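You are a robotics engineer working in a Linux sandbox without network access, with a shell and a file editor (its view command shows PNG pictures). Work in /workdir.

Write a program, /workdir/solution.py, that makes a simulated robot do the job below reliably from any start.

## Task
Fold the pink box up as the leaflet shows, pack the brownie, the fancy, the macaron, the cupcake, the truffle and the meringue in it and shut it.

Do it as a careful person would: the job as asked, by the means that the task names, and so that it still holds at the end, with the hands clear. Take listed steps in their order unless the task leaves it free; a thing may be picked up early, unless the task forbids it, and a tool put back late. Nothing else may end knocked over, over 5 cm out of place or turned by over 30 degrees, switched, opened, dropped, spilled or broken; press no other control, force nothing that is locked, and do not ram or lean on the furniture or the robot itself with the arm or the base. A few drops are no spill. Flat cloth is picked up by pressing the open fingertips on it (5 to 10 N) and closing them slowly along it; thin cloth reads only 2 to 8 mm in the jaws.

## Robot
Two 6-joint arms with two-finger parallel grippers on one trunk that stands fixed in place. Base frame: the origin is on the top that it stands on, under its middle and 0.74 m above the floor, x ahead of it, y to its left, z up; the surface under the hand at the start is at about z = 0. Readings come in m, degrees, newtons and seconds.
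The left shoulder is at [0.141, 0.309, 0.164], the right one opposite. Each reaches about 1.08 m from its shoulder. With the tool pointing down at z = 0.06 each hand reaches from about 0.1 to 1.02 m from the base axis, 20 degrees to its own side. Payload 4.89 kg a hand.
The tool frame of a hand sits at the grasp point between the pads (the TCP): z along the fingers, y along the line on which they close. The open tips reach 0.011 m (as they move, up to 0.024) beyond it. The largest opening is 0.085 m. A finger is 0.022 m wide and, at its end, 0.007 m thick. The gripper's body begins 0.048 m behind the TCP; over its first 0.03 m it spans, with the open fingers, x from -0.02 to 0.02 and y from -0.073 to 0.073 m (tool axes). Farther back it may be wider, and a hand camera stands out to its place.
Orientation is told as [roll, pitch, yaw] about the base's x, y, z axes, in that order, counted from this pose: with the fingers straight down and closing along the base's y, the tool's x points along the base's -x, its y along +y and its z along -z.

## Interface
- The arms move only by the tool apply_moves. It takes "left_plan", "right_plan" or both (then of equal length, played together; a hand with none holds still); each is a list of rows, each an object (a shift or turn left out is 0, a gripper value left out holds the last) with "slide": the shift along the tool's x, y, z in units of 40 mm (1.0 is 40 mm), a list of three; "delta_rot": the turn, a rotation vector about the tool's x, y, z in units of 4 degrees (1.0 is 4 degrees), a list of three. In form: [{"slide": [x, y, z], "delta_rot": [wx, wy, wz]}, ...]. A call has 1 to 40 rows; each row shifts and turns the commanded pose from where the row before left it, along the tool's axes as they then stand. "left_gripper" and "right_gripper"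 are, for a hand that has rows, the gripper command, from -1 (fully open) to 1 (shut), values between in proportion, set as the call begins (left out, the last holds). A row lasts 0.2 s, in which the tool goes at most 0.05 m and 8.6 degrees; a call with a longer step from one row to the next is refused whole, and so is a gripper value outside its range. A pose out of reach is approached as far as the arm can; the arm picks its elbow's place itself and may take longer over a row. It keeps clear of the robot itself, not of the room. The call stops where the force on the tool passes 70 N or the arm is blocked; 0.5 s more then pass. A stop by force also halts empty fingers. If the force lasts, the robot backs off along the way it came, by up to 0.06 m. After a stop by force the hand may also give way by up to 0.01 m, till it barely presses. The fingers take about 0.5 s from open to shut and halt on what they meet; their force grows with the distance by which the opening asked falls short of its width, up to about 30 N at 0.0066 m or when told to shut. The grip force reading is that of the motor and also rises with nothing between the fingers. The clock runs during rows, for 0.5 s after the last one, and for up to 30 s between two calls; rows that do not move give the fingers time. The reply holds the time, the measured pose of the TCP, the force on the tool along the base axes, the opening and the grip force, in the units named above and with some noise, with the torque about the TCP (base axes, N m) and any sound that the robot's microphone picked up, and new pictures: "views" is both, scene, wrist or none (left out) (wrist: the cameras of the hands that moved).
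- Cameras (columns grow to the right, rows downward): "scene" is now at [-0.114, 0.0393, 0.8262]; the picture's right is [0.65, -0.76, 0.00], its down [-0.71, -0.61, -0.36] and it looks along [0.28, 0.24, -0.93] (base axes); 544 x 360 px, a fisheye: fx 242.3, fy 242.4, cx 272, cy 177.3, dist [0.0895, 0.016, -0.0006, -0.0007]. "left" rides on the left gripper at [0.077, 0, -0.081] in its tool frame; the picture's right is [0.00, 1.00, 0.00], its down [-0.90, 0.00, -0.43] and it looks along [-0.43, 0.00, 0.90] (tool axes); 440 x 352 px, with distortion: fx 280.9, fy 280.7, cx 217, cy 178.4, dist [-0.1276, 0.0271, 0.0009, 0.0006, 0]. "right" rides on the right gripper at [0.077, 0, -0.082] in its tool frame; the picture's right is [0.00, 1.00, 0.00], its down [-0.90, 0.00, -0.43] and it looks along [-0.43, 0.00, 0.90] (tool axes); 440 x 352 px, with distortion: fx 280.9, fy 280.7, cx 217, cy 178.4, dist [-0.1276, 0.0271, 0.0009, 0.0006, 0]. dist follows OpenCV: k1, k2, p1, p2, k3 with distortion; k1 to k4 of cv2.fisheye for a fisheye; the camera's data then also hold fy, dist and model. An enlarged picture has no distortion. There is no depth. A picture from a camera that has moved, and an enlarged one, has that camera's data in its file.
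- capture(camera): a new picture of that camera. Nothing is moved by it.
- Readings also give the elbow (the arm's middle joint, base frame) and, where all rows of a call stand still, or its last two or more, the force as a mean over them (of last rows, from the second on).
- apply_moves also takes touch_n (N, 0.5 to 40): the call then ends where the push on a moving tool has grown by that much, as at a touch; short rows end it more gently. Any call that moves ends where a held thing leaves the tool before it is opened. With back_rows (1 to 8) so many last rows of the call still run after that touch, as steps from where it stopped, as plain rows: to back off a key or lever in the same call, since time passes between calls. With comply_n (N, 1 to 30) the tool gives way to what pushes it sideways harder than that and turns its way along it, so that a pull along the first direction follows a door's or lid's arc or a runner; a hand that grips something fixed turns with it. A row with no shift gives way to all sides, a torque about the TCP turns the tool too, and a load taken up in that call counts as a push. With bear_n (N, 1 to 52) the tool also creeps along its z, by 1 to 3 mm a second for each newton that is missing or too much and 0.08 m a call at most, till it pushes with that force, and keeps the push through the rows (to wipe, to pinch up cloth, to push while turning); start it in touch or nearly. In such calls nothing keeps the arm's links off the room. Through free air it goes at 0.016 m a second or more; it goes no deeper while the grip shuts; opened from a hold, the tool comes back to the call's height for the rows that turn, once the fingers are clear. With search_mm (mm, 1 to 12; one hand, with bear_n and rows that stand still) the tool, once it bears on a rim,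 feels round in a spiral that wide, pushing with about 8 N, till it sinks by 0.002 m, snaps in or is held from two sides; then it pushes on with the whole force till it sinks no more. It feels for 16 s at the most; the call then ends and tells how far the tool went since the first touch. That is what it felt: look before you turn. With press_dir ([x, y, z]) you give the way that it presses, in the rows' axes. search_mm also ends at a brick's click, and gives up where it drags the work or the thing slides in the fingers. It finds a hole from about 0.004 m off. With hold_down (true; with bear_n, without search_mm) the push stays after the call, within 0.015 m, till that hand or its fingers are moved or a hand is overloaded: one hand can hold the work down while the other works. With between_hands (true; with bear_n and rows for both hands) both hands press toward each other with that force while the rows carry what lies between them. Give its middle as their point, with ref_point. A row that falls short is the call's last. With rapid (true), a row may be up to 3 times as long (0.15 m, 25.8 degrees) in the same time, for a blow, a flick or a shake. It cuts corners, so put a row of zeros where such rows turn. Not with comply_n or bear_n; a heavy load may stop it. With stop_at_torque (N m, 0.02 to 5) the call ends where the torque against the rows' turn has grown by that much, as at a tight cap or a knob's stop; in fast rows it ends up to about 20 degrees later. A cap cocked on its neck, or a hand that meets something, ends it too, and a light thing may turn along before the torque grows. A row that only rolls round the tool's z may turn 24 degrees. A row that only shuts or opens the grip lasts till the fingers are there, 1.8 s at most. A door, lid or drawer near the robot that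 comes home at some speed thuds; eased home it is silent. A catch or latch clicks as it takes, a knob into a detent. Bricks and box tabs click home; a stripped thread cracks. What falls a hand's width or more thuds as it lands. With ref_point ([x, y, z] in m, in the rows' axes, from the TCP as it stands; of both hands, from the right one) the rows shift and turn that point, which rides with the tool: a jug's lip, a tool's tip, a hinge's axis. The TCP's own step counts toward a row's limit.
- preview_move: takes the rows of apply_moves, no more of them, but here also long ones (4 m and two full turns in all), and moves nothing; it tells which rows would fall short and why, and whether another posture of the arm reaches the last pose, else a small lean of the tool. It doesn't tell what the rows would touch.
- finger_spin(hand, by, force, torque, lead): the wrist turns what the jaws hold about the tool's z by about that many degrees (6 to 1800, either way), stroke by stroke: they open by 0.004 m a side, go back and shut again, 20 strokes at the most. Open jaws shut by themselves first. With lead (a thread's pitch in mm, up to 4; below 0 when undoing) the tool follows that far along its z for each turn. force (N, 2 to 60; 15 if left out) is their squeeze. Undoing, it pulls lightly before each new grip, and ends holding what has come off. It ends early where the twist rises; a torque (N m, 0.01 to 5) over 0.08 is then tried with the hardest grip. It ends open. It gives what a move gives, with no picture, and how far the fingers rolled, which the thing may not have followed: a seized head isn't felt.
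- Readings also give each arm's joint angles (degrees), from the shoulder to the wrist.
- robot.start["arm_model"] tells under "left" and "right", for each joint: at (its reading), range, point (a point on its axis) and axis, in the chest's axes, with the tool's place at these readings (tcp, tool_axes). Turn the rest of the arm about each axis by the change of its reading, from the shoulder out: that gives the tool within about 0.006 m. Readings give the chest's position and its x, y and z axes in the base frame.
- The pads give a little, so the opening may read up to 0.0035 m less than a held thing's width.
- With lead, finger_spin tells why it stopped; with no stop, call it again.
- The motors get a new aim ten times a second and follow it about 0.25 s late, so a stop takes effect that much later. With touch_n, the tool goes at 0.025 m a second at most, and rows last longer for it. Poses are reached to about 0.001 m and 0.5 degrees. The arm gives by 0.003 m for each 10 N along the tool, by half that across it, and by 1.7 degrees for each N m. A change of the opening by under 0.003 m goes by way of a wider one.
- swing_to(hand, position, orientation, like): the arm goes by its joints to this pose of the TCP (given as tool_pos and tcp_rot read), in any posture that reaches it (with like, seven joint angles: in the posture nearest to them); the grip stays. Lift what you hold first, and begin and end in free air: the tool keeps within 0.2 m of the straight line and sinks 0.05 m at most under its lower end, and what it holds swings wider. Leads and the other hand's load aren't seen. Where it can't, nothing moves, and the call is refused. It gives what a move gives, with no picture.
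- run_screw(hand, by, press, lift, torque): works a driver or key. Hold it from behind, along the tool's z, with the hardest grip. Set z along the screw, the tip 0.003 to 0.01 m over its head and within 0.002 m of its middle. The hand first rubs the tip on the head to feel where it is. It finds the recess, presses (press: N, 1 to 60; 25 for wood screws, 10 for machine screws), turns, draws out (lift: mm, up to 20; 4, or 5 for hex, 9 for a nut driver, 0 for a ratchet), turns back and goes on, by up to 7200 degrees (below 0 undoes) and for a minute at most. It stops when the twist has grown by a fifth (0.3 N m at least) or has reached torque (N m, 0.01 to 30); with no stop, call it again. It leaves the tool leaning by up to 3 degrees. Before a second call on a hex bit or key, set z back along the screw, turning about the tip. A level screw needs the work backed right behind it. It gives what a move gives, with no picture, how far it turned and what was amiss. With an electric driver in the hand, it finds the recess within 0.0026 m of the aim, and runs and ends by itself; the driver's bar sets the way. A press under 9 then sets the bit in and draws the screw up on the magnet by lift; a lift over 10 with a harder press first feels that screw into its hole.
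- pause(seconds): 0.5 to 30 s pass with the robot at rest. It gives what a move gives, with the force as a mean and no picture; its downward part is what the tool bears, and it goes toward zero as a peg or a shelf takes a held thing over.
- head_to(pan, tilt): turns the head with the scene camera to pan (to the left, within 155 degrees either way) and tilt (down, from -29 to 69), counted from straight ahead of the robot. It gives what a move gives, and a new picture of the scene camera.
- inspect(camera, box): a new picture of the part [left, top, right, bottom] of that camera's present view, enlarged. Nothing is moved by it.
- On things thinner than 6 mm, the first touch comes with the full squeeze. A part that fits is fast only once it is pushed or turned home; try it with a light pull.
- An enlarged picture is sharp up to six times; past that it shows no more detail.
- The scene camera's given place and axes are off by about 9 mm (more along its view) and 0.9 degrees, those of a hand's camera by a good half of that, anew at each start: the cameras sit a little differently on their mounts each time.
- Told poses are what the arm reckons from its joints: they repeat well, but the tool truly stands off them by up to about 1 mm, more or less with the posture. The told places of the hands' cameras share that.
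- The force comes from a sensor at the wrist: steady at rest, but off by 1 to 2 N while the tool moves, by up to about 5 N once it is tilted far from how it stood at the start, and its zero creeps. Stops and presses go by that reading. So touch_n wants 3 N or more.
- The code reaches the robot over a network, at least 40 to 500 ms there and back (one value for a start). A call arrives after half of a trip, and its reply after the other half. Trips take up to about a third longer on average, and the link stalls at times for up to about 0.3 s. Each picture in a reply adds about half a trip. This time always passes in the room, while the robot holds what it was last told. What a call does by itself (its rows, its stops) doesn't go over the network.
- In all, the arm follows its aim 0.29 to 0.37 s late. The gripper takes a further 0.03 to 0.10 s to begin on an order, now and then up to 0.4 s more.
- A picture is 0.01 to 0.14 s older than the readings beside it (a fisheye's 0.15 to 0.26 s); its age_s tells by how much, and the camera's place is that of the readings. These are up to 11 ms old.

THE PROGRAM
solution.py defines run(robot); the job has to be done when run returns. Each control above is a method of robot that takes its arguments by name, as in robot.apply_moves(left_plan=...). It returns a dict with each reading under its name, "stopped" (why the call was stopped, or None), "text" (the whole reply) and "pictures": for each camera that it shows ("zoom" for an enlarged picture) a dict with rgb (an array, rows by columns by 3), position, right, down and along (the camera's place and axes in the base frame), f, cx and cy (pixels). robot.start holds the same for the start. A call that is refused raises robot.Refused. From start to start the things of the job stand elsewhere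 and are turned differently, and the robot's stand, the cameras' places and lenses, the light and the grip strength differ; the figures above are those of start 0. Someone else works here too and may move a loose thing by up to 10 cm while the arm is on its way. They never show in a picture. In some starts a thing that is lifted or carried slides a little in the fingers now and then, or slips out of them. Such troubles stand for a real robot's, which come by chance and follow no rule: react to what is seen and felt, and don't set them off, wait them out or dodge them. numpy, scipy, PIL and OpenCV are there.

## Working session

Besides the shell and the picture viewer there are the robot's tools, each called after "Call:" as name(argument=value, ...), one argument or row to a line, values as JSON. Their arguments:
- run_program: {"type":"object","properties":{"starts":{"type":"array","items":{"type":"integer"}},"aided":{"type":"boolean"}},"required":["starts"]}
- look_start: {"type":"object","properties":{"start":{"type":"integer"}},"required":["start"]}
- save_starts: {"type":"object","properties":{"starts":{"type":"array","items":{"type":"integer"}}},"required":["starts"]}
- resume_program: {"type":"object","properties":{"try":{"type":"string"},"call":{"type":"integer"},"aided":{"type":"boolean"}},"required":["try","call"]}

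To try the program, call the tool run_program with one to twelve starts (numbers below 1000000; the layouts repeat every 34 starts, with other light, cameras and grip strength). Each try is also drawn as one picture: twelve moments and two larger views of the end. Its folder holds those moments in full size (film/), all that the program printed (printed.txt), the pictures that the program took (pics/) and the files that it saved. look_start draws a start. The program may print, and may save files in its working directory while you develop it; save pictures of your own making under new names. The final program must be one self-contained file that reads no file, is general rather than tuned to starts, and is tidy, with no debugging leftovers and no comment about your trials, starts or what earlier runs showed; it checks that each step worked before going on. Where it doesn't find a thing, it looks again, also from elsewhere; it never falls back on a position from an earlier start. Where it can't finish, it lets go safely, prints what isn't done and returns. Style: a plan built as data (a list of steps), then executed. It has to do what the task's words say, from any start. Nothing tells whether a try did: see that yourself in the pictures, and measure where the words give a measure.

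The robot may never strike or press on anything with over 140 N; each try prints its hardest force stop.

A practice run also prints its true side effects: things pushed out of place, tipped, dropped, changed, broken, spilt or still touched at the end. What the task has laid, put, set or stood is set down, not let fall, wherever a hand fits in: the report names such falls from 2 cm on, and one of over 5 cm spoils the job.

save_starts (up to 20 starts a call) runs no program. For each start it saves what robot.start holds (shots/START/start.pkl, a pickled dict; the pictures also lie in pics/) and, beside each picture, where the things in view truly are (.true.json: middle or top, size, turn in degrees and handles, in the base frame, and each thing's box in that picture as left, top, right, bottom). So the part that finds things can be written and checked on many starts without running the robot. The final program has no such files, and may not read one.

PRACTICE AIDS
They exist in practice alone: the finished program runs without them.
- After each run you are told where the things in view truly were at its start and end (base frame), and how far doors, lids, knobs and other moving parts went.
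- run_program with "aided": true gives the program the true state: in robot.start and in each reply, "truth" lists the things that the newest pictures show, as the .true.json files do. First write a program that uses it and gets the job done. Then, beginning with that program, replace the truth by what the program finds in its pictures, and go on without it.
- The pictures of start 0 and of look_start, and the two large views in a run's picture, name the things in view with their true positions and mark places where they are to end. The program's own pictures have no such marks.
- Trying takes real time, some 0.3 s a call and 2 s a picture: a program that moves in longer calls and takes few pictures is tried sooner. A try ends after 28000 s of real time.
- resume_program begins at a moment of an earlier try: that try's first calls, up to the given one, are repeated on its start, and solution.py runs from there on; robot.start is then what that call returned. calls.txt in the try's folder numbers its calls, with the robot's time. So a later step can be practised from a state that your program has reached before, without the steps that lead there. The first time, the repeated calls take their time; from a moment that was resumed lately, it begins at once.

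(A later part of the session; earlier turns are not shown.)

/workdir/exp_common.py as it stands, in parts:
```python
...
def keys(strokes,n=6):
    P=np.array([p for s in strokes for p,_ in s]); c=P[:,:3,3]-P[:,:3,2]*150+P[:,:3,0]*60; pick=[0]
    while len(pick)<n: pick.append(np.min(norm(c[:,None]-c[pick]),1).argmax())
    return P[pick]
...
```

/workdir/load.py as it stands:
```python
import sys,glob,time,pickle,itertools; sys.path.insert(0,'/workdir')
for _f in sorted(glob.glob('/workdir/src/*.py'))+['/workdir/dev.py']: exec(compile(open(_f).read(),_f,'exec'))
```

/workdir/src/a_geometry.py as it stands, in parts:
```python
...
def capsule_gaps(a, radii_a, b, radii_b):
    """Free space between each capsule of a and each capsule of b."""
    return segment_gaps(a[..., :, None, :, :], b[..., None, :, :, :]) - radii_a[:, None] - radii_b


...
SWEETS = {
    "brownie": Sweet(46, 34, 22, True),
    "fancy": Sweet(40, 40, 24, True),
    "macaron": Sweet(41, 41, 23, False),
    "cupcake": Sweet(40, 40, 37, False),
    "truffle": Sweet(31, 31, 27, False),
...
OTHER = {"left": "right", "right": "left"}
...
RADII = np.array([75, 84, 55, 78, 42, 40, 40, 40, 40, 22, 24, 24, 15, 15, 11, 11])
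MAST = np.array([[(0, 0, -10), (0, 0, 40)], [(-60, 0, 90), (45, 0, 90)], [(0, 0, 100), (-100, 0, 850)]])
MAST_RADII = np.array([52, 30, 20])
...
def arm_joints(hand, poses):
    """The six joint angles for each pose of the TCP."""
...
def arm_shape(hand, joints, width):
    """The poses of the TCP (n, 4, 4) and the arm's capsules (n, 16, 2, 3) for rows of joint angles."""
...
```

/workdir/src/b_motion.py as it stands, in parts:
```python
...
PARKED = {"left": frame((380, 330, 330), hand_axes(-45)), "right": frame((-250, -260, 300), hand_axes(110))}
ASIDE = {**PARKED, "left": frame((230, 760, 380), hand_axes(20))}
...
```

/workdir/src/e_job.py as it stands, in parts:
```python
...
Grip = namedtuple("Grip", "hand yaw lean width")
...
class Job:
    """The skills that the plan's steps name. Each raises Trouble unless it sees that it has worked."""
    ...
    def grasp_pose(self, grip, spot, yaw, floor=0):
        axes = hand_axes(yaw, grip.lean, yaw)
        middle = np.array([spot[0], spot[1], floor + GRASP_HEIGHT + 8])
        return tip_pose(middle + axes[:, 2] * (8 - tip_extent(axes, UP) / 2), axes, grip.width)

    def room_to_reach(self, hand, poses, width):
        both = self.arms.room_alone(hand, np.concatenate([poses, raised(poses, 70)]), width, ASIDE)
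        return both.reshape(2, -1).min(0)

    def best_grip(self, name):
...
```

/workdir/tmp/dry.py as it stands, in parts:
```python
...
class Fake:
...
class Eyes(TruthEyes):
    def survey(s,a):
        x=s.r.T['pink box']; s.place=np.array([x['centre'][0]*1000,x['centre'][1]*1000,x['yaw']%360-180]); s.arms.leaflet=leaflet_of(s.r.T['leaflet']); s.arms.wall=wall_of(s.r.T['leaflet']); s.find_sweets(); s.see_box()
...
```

Call:
run_program(
  starts=[17,12,8,9,1],
  aided=true,
)

```text
start 17: the program ran to its end; ended at 142 s after 80 calls; force stops 2, the hardest at 70 N; side effects: none; picture: runs/048_start17/film.png
truly, at the start (base frame, m): pink box middle [0.047, -0.198, 0.001], turned -170.0 degrees; brownie middle [0.112, 0.292, 0.011], turned -141.0 degrees; pink box inside top [0.047, -0.199, 0.002], turned -170.0 degrees; fancy middle [0.076, 0.146, 0.012], turned -1.0 degrees; macaron middle [0.23, 0.102, 0.012], turned -159.0 degrees; cupcake middle [0.393, 0.055, 0.018], turned 63.0 degrees; truffle middle [0.285, 0.284, 0.013], turned 160.0 degrees; meringue middle [0.515, 0.313, 0.016], turned -124.0 degrees; leaflet middle [0.41, -0.248, 0.133], turned -92.0 degrees; pink box left front ear middle [0.155, -0.072, 0.001], turned to -0.0 degrees (shut 90.0, open 0.0); pink box left side middle [0.173, -0.177, 0.001], turned to 0.0 degrees (shut 90.0, open 0.0)
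truly, at the end (base frame, m): pink box middle [0.099, -0.181, 0.001], turned -175.0 degrees; pink box inside top [0.099, -0.182, 0.002], turned -175.0 degrees; fancy middle [0.076, 0.146, 0.012], turned -1.0 degrees; macaron middle [0.23, 0.102, 0.012], turned -159.0 degrees; cupcake middle [0.393, 0.055, 0.018], turned 63.0 degrees; truffle middle [0.285, 0.284, 0.013], turned 160.0 degrees; meringue middle [0.515, 0.313, 0.016], turned -124.0 degrees; pink box right side middle [-0.028, -0.192, 0.001], turned to -0.0 degrees (shut 90.0, open 0.0); pink box right front ear middle [-0.036, -0.086, 0.001], turned to 0.0 degrees (shut 90.0, open 0.0); pink box right back ear middle [-0.018, -0.296, 0.001], turned to -0.0 degrees (shut 90.0, open 0.0); pink box front wall middle [0.09, -0.075, 0.001], turned to 0.0 degrees (shut 90.0, open 0.0); pink box wall top middle [0.087, -0.047, 0.001], turned to -0.0 degrees (shut 90.0, open 0.0); pink box inner wall middle [0.085, -0.019, 0.001], turned to -0.0 degrees (shut 90.0, open 0.0); pink box back wall middle [0.108, -0.286, 0.001], turned to -0.0 degrees (shut 90.0, open 0.0); pink box lid middle [0.117, -0.388, 0.001], turned to 0.0 degrees (shut 90.0, open 0.0); pink box left side middle [0.226, -0.17, 0.001], turned to -0.0 degrees (shut 90.0, open 0.0)
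truly, parts that move: pink box left front ear turns from 90 (shut) to 0 (open) degrees: -0 at the start, -0 to -0 on the way, 0 at the end; pink box left side turns from 90 (shut) to 0 (open) degrees: 0 at the start, 0 to 0 on the way, -0 at the end; pink box right side turns from 90 (shut) to 0 (open) degrees: 0 at the start, 0 to 0 on the way, -0 at the end; pink box right back ear turns from 90 (shut) to 0 (open) degrees: 0 at the start, 0 to 0 on the way, -0 at the end; pink box right front ear turns from 90 (shut) to 0 (open) degrees: -0 at the start, -0 to -0 on the way, 0 at the end; pink box back wall turns from 90 (shut) to 0 (open) degrees: -0 at the start, -0 to -0 on the way, -0 at the end; pink box front wall turns from 90 (shut) to 0 (open) degrees: -0 at the start, -0 to -0 on the way, 0 at the end; pink box wall top turns from 90 (shut) to 0 (open) degrees: -0 at the start, -0 to -0 on the way, -0 at the end
# find the things 0
# exp 10
full grip 34.2
 see  B[  47. -198.   10.] t0 
 see  B[  99. -181.    5.] t0 
 see  B[  99. -181.    5.] t0 
x [ -78.6 -176.1   26.3]
12 1 [0. 0. 0.] [0.1 0.3 0.3]; 12 0.3 [-0.  0. -0.] [-0.   0.4 -0. ]; 12 -0.4 [-0. -0.  2.] [-0.   0.4  0.4]; 12 -1.2 [-0. -1.  3.] [-0.1  0.4  1.2]; 11 -1.2 [-2.  0.  3.] [-0.6  0.4  1.2]; 10 -1.2 [-2. -0.  3.] [-1.1  0.5  1.1]; 9 -1.2 [-3. -1.  4.] [-0.9  0.3  1.1]; 8 -1.2 [-2. -0.  4.] [-1.6  0.2  1.1]; 6 -1.2 [-3.  0.  3.] [-0.6  0.3  1.2]; 4 -1.2 [-3.  0.  3.] [-1.1 -0.   1.2]; 2 -1.2 [-3. -0.  4.] [-1.1 -0.   0.9]; 
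 -1.2 0 0 4.5 3>[-3.  4.] 6>[-3.  5.] 4>[-2.  5.] 4>[-3.  4.]
 -1.2 0 0 1.5 4>[-3.  5.] 4>[-2.  3.] 5>[-2.  4.] 3>[-3.  4.]
 -1.2 3 0 4.5 8>[-5.  7.] 6>[-3.  9.] 9>[-4.  6.] 2>[-4.  6.]
 -0.3 0 0 4.5 2>[-3.  4.] 1>[-2.  3.] 3>[-3.  4.] 4>[-1.  4.]
 -1.2 0 3 4.5 10>SNAG STOP 4  7>[-4.  6.] 7>[-4.  6.]
 -1.2 0 -2 4.5 1>[-1. -1.] 1>[-0.  0.] 1>[-1. -1.] 1>[-1. -1.]The box is folded, packed and shut.

start 12: the program ran to its end; ended at 38 s after 28 calls; force stops 0; side effects: none; picture: runs/048_start12/film.png
truly, at the start (base frame, m): pink box middle [0.053, -0.201, 0.001], turned 143.0 degrees; brownie middle [0.491, 0.07, 0.011], turned -133.0 degrees; pink box inside top [0.052, -0.202, 0.002], turned 143.0 degrees; fancy middle [0.054, 0.222, 0.012], turned -143.0 degrees; macaron middle [0.271, 0.167, 0.012], turned 96.0 degrees; cupcake middle [0.486, 0.461, 0.018], turned 132.0 degrees; truffle middle [0.375, 0.184, 0.013], turned 108.0 degrees; meringue middle [0.36, 0.376, 0.016], turned -93.0 degrees; leaflet middle [0.383, -0.267, 0.133], turned -96.0 degrees; pink box left front ear middle [0.218, -0.193, 0.001], turned to -0.0 degrees (shut 90.0, open 0.0); pink box inner wall middle [0.151, -0.072, 0.001], turned to -0.0 degrees (shut 90.0, open 0.0); pink box wall top middle [0.134, -0.094, 0.001], turned to -0.0 degrees (shut 90.0, open 0.0); pink box front wall middle [0.117, -0.117, 0.001], turned to -0.0 degrees (shut 90.0, open 0.0)
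truly, at the end (base frame, m): pink box middle [0.053, -0.201, 0.001], turned 143.0 degrees; brownie middle [0.491, 0.07, 0.011], turned -133.0 degrees; pink box inside top [0.052, -0.202, 0.002], turned 143.0 degrees; fancy middle [0.054, 0.222, 0.012], turned -143.0 degrees; macaron middle [0.271, 0.167, 0.012], turned 96.0 degrees; cupcake middle [0.486, 0.461, 0.018], turned 132.0 degrees; truffle middle [0.375, 0.184, 0.013], turned 108.0 degrees; meringue middle [0.372, 0.3, 0.016], turned -98.0 degrees; plug middle [0.2, 0.39, 0.014], turned -168.0 degrees; pink box right lid wing middle [-0.169, -0.297, 0.001], turned to 0.0 degrees (shut 90.0, open 0.0); pink box right back ear middle [-0.112, -0.207, 0.001], turned to 0.0 degrees (shut 90.0, open 0.0); pink box lid middle [-0.074, -0.366, 0.001], turned to 0.0 degrees (shut 90.0, open 0.0); pink box lid flap middle [-0.133, -0.444, 0.001], turned to 0.0 degrees (shut 90.0, open 0.0); pink box back wall middle [-0.012, -0.285, 0.001], turned to -0.0 degrees (shut 90.0, open 0.0); pink box right side middle [-0.048, -0.124, 0.001], turned to 0.0 degrees (shut 90.0, open 0.0); pink box left lid wing middle [0.018, -0.44, 0.001], turned to 0.0 degrees (shut 90.0, open 0.0)
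truly, parts that move: pink box left front ear turns from 90 (shut) to 0 (open) degrees: -0 at the start, -0 to -0 on the way, -0 at the end; pink box inner wall turns from 90 (shut) to 0 (open) degrees: -0 at the start, -0 to -0 on the way, -0 at the end; pink box wall top turns from 90 (shut) to 0 (open) degrees: -0 at the start, -0 to -0 on the way, -0 at the end; pink box front wall turns from 90 (shut) to 0 (open) degrees: -0 at the start, -0 to -0 on the way, -0 at the end; pink box right lid wing turns from 90 (shut) to 0 (open) degrees: 0 at the start, 0 to 0 on the way, 0 at the end; pink box right back ear turns from 90 (shut) to 0 (open) degrees: 0 at the start, 0 to 0 on the way, 0 at the end; pink box lid turns from 90 (shut) to 0 (open) degrees: 0 at the start, 0 to 0 on the way, 0 at the end; pink box lid flap turns from 90 (shut) to 0 (open) degrees: 0 at the start, 0 to 0 on the way, 0 at the end
# find the things 0
# exp 10
full grip 27.3
rel yaw 0.0 0
43.5:44.0/0.1 40.4:40.0/0.0 40.0:40.0/0.1 39.6:40.0/0.0 39.2:40.0/0.1 38.8:39.2/0.2 38.4:39.2/0.1 38.0:38.4/0.1 37.6:38.4/0.0 37.2:38.4/0.0 36.8:36.7/0.1 36.4:36.7/0.0 36.0:36.7/0.0 35.6:36.1/0.0 The box is folded, packed and shut.

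start 8: the program ran to its end; ended at 38 s after 30 calls; force stops 0; side effects: taste meringue broken; picture: runs/048_start8/film.png
truly, at the start (base frame, m): pink box middle [0.054, -0.177, 0.001], turned 173.0 degrees; brownie middle [0.112, 0.189, 0.011], turned 94.0 degrees; pink box inside top [0.054, -0.178, 0.002], turned 173.0 degrees; fancy middle [0.416, 0.036, 0.012], turned 150.0 degrees; macaron middle [0.286, 0.035, 0.012], turned -124.0 degrees; cupcake middle [0.571, 0.273, 0.018], turned 173.0 degrees; truffle middle [0.48, 0.365, 0.013], turned 57.0 degrees; meringue middle [0.393, 0.193, 0.016], turned -8.0 degrees; leaflet middle [0.446, -0.24, 0.133], turned -79.0 degrees; plug middle [0.25, 0.34, 0.014], turned -168.0 degrees
truly, at the end (base frame, m): pink box middle [0.054, -0.177, 0.001], turned 173.0 degrees; brownie middle [0.112, 0.189, 0.011], turned 94.0 degrees; pink box inside top [0.054, -0.178, 0.002], turned 173.0 degrees; fancy middle [0.416, 0.036, 0.012], turned 150.0 degrees; macaron middle [0.286, 0.035, 0.012], turned -124.0 degrees; truffle middle [0.48, 0.365, 0.013], turned 57.0 degrees; meringue middle [0.393, 0.192, 0.016], turned -8.0 degrees; plug middle [0.25, 0.34, 0.014], turned -168.0 degrees; pink box right back ear middle [-0.085, -0.265, 0.001], turned to 0.0 degrees (shut 90.0, open 0.0); pink box left front ear middle [0.192, -0.086, 0.001], turned to -0.0 degrees (shut 90.0, open 0.0); pink box right lid wing middle [-0.089, -0.372, 0.001], turned to 0.0 degrees (shut 90.0, open 0.0); pink box right side middle [-0.072, -0.161, 0.001], turned to 0.0 degrees (shut 90.0, open 0.0); pink box inner wall middle [0.073, -0.016, 0.001], turned to -0.0 degrees (shut 90.0, open 0.0);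 pink box right front ear middle [-0.059, -0.056, 0.001], turned to -0.0 degrees (shut 90.0, open 0.0); pink box wall top middle [0.07, -0.044, 0.001], turned to -0.0 degrees (shut 90.0, open 0.0); pink box back wall middle [0.041, -0.282, 0.001], turned to -0.0 degrees (shut 90.0, open 0.0)
truly, parts that move: pink box right back ear turns from 90 (shut) to 0 (open) degrees: 0 at the start, 0 to 0 on the way, 0 at the end; pink box right lid wing turns from 90 (shut) to 0 (open) degrees: 0 at the start, 0 to 0 on the way, 0 at the end; pink box right side turns from 90 (shut) to 0 (open) degrees: 0 at the start, 0 to 0 on the way, 0 at the end; pink box right front ear turns from 90 (shut) to 0 (open) degrees: -0 at the start, -0 to -0 on the way, -0 at the end; pink box back wall turns from 90 (shut) to 0 (open) degrees: -0 at the start, -0 to -0 on the way, -0 at the end; pink box lid turns from 90 (shut) to 0 (open) degrees: 0 at the start, 0 to 0 on the way, 0 at the end; pink box left front ear turns from 90 (shut) to 0 (open) degrees: -0 at the start, -0 to -0 on the way, -0 at the end; pink box inner wall turns from 90 (shut) to 0 (open) degrees: -0 at the start, -0 to -0 on the way, -0 at the end
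# find the things 0
# exp 8
full grip 18.3
rel yaw 0.0 0
43.5:43.2/0.1 40.4:40.5/0.1 40.0:40.5/0.1 39.6:40.5/0.1 39.2:39.5/1.6 38.8:39.5/0.6 38.4:39.5/1.6 38.0:38.0/0.1! 37.6:38.0/0.1 37.2:38.0/0.1 36.8:36.7/0.0 36.4:36.7/0.0 36.0:36.7/0.0 35.6:35.5/0.0 The box is folded, packed and shut.

start 9: the program ran to its end; ended at 32 s after 28 calls; force stops 0; side effects: none; picture: runs/048_start9/film.png
truly, at the start (base frame, m): pink box middle [0.092, -0.216, 0.001], turned 142.0 degrees; brownie middle [0.374, 0.208, 0.011], turned -149.0 degrees; pink box inside top [0.091, -0.217, 0.002], turned 142.0 degrees; fancy middle [0.154, 0.236, 0.012], turned -97.0 degrees; macaron middle [0.294, 0.187, 0.012], turned 166.0 degrees; cupcake middle [0.345, 0.301, 0.018], turned -139.0 degrees; truffle middle [0.463, 0.442, 0.013], turned 104.0 degrees; meringue middle [0.483, 0.242, 0.016], turned 171.0 degrees; leaflet middle [0.405, -0.222, 0.133], turned -87.0 degrees; pink box left front ear middle [0.258, -0.209, 0.001], turned to -0.0 degrees (shut 90.0, open 0.0); pink box inner wall middle [0.191, -0.088, 0.001], turned to -0.0 degrees (shut 90.0, open 0.0); pink box wall top middle [0.174, -0.11, 0.001], turned to -0.0 degrees (shut 90.0, open 0.0); pink box front wall middle [0.157, -0.132, 0.001], turned to -0.0 degrees (shut 90.0, open 0.0)
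truly, at the end (base frame, m): pink box middle [0.092, -0.216, 0.001], turned 142.0 degrees; brownie middle [0.374, 0.208, 0.011], turned -149.0 degrees; pink box inside top [0.091, -0.217, 0.002], turned 142.0 degrees; fancy middle [0.154, 0.236, 0.012], turned -97.0 degrees; macaron middle [0.294, 0.187, 0.012], turned 166.0 degrees; cupcake middle [0.345, 0.301, 0.018], turned -139.0 degrees; truffle middle [0.463, 0.442, 0.013], turned 104.0 degrees; meringue middle [0.483, 0.242, 0.016], turned 171.0 degrees; plug middle [0.2, 0.34, 0.014], turned -168.0 degrees; pink box right lid wing middle [-0.13, -0.311, 0.001], turned to 0.0 degrees (shut 90.0, open 0.0); pink box right back ear middle [-0.072, -0.222, 0.001], turned to 0.0 degrees (shut 90.0, open 0.0); pink box lid middle [-0.035, -0.38, 0.001], turned to 0.0 degrees (shut 90.0, open 0.0); pink box lid flap middle [-0.095, -0.458, 0.001], turned to 0.0 degrees (shut 90.0, open 0.0); pink box right side middle [-0.008, -0.138, 0.001], turned to 0.0 degrees (shut 90.0, open 0.0); pink box back wall middle [0.027, -0.3, 0.001], turned to -0.0 degrees (shut 90.0, open 0.0)
truly, parts that move: pink box left front ear turns from 90 (shut) to 0 (open) degrees: -0 at the start, -0 to -0 on the way, -0 at the end; pink box inner wall turns from 90 (shut) to 0 (open) degrees: -0 at the start, -0 to -0 on the way, -0 at the end; pink box wall top turns from 90 (shut) to 0 (open) degrees: -0 at the start, -0 to -0 on the way, -0 at the end; pink box front wall turns from 90 (shut) to 0 (open) degrees: -0 at the start, -0 to -0 on the way, -0 at the end; pink box right lid wing turns from 90 (shut) to 0 (open) degrees: 0 at the start, 0 to 0 on the way, 0 at the end; pink box right back ear turns from 90 (shut) to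 0 (open) degrees: 0 at the start, 0 to 0 on the way, 0 at the end; pink box lid turns from 90 (shut) to 0 (open) degrees: 0 at the start, 0 to 0 on the way, 0 at the end; pink box lid flap turns from 90 (shut) to 0 (open) degrees: 0 at the start, 0 to 0 on the way, 0 at the end
# find the things 0
# exp 7
full grip 17.0
rel yaw 15.0 0
43.5:43.7/0.1 40.4:40.7/0.1 40.0:40.7/0.1 39.6:40.0/0.4 39.2:40.0/0.6 38.8:40.0/0.4 38.4:40.0/0.6 38.0:39.1/4.3 37.6:39.1/3.6 37.2:39.1/3.6 36.8:39.1/5.5 36.4:39.1/5.6 36.0:39.1/5.8 35.6:39.1/7.5 The box is folded, packed and shut.

start 1: the program ran to its end; ended at 4 s after 4 calls; force stops 0; side effects: none; picture: runs/048_start1/film.png
truly, at the start (base frame, m): pink box middle [0.087, -0.188, 0.001], turned 142.0 degrees; brownie middle [0.273, 0.003, 0.011], turned 0.0 degrees; pink box inside top [0.087, -0.189, 0.002], turned 142.0 degrees; fancy middle [0.224, 0.186, 0.012], turned -25.0 degrees; macaron middle [0.438, 0.157, 0.012], turned -136.0 degrees; cupcake middle [0.524, 0.252, 0.018], turned -9.0 degrees; truffle middle [0.555, 0.369, 0.013], turned -21.0 degrees; meringue middle [0.217, 0.278, 0.016], turned 19.0 degrees; leaflet middle [0.429, -0.22, 0.133], turned -85.0 degrees; plug middle [0.25, 0.39, 0.014], turned -168.0 degrees; pink box left front ear middle [0.253, -0.183, 0.001], turned to -0.0 degrees (shut 90.0, open 0.0); pink box inner wall middle [0.188, -0.061, 0.001], turned to -0.0 degrees (shut 90.0, open 0.0)
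truly, at the end (base frame, m): pink box middle [0.087, -0.188, 0.001], turned 142.0 degrees; brownie middle [0.273, 0.003, 0.011], turned 0.0 degrees; pink box inside top [0.087, -0.189, 0.002], turned 142.0 degrees; fancy middle [0.224, 0.186, 0.012], turned -25.0 degrees; macaron middle [0.438, 0.157, 0.012], turned -136.0 degrees; cupcake middle [0.524, 0.252, 0.018], turned -9.0 degrees; truffle middle [0.555, 0.369, 0.013], turned -21.0 degrees; meringue middle [0.217, 0.278, 0.016], turned 19.0 degrees; leaflet middle [0.429, -0.22, 0.133], turned -85.0 degrees; plug middle [0.25, 0.39, 0.014], turned -168.0 degrees
truly, parts that move: pink box left front ear turns from 90 (shut) to 0 (open) degrees: -0 at the start, -0 to -0 on the way, -0 at the end; pink box inner wall turns from 90 (shut) to 0 (open) degrees: -0 at the start, -0 to -0 on the way, -0 at the end
# find the things 0
Could not find the things: the controller allows no way for the arms.
Not done: find the things; exp
```

```bash
cd /workdir && export OMP_NUM_THREADS=1
cat > tmp/h3.py <<'E'
import sys; sys.argv=sys.argv[:1]; exec(open('/workdir/tmp/dry.py').read())
for n,name in ((17,'brownie'),(0,'macaron'),(3,'truffle'),(19,'fancy'),(21,'fancy'),(0,'fancy')):
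    R=Fake(n); job=Job(R); job.eyes.survey(0); E=job.eyes; A=job.arms; A.aim.update(PARKED)
    g=job.best_grip(name); p=job.grasp_pose(g,E.sweets[name],g.yaw); q=arm_joints(g.hand,p); c=arm_shape(g.hand,q,54)[1]; o=OTHER[g.hand]
    G=capsule_gaps(c,RADII,arm_shape(o,arm_joints(o,ASIDE[o]),0)[1],RADII)[0]; M=capsule_gaps(c,RADII,MAST,MAST_RADII)[0]
    top=lambda G:[(tuple(int(v) for v in np.unravel_index(i,G.shape)),round(G.flat[i])) for i in np.argsort(G,None)[:3]]
    print(n,name,E.sweets[name],g,q,top(G),top(M))
print([(n,k,[round(c*1000) for c in v['centre'][:2]]) for n,t in T.items() for k,v in t.items() if k in SWEETS and (np.hypot(v['centre'][0]-.06,v['centre'][1]-.42)<.2 or v['centre'][0]<.04)])
print([(j['range']) for j in R.start['arm_model']['right']['joints']] if 'joints' in R.start['arm_model']['right'] else R.start['arm_model']['right'].keys())
E
python3 tmp/h3.py
```

```text
17 brownie [ 112.  292. -141.] Grip(hand='right', yaw=np.float64(39.0), lean=-28, width=34) [ 81.7  38.4  99.  158.8 108.6  39.2] [((12, 0), 15), ((14, 0), 30), ((10, 1), 31)] [((3, 2), 40), ((6, 2), 55), ((5, 2), 65)]
0 macaron [ -7. 282. 158.] Grip(hand='right', yaw=np.float64(383.0), lean=0, width=41) [ 84.5  39.3  85.2 124.4  90.   61.5] [((10, 0), 28), ((10, 1), 32), ((12, 0), 33)] [((3, 2), 40), ((4, 2), 69), ((2, 2), 80)]
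3 truffle [148. 302.   0.] Grip(hand='right', yaw=np.float64(90.0), lean=-28, width=31) [ 68.9  36.8 104.1 167.3  80.3 -18.8] [((10, 1), 24), ((8, 1), 49), ((14, 0), 55)] [((3, 2), 48), ((6, 1), 83), ((2, 2), 87)]
19 fancy [  51.  225. -180.] Grip(hand='left', yaw=np.float64(90.0), lean=-12, width=40) [ 59.5 -24.7 157.2 122.1  96.1 150. ] [((7, 5), 418), ((6, 5), 427), ((7, 4), 430)] [((11, 1), 69), ((11, 0), 72), ((11, 2), 86)]
21 fancy [ 40. 242. 103.] Grip(hand='right', yaw=np.float64(103.0), lean=0, width=40) [ 80.1  34.5  93.7 128.2  90.  -22.9] [((10, 0), 45), ((10, 1), 46), ((8, 1), 59)] [((3, 2), 60), ((6, 2), 81), ((5, 2), 92)]
0 fancy [  0. 118.  76.] Grip(hand='left', yaw=np.float64(256.0), lean=0, width=40) [ 75.4  -7.9 151.  143.1  90.  -28.6] [((6, 13), 362), ((7, 5), 364), ((7, 13), 365)] [((10, 1), 34), ((10, 2), 37), ((10, 0), 42)]
[(0, 'brownie', [132, 234]), (0, 'fancy', [0, 118]), (0, 'macaron', [-7, 282]), (3, 'fancy', [19, 157]), (5, 'macaron', [2, 201]), (6, 'brownie', [33, 99]), (12, 'fancy', [54, 222]), (14, 'brownie', [200, 338]), (16, 'brownie', [6, 131]), (17, 'brownie', [112, 292]), (19, 'fancy', [51, 225]), (21, 'fancy', [40, 242]), (23, 'fancy', [22, 91])]
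dict_keys(['at', 'range', 'point', 'axis', 'slides', 'tcp', 'tool_axes'])
```

```bash
cd /workdir && export OMP_NUM_THREADS=1 && cat > tmp/h4.py <<'E'
import sys; sys.argv=sys.argv[:1]; exec(open('/workdir/tmp/dry.py').read())
R=Fake(17); job=Job(R); job.eyes.survey(0); E=job.eyes; A=job.arms
print(R.start['arm_model']['right']['range'])
print('    ',*[f'{y:7d}' for y in range(440,59,-40)])
for x in range(280,-41,-40):
    o=[]
    for y in range(440,59,-40):
        if np.hypot(x-60,y-420)<125 or np.hypot(x,y)<85: o.append('      .'); continue
        ch=[Grip('left',a,l,40) for l in (0,12,-12,20,-20,30,-30,40,-40,50,-50,60) for a in range(0,360,15)]
        r=job.room_to_reach('left',np.array([job.grasp_pose(g,(x,y),g.yaw) for g in ch]),54); i=np.minimum(r,30).argmax()
        worst=r.reshape(-1,4,6).max((0,1)).min()
        o.append(f'{ch[i].lean:4d}/{min(worst,99):2.0f}')
    print(f'{x:4d}',*o)
E
python3 tmp/h4.py
```

```text
[[-170.0, 170.0], [-95.0, 112.0], [0.0, 0.0], [2.0, 164.0], [-66.0, 273.0], [-170.0, 170.0], [-175.0, 175.0]]
         440     400     360     320     280     240     200     160     120      80
 280   12/75   12/80   12/79   12/81    0/86    0/87    0/90    0/93    0/91    0/80
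 240   20/64   20/66  -12/69   12/75   12/81   12/83    0/88    0/91    0/91    0/89
 200   40/36   40/37  -30/48  -20/59  -12/72   12/80    0/85    0/88    0/91    0/89
 160       .       .       .   40/37  -20/60   12/75   12/80    0/86    0/84    0/82
 120       .       .       .       .  -30/44  -12/69   12/72    0/74    0/63    0/57
  80       .       .       .       .   40/36   20/59   12/63    0/64    0/48   12/37
  40       .       .       .       .   40/37   20/51   12/53    0/56    0/43  -12/19
   0       .       .       .       .  -30/42  -12/53   12/53    0/53    0/37       .
 -40       .       .       .   40/37  -20/57   12/59   12/57    0/57    0/42  -12/18
```

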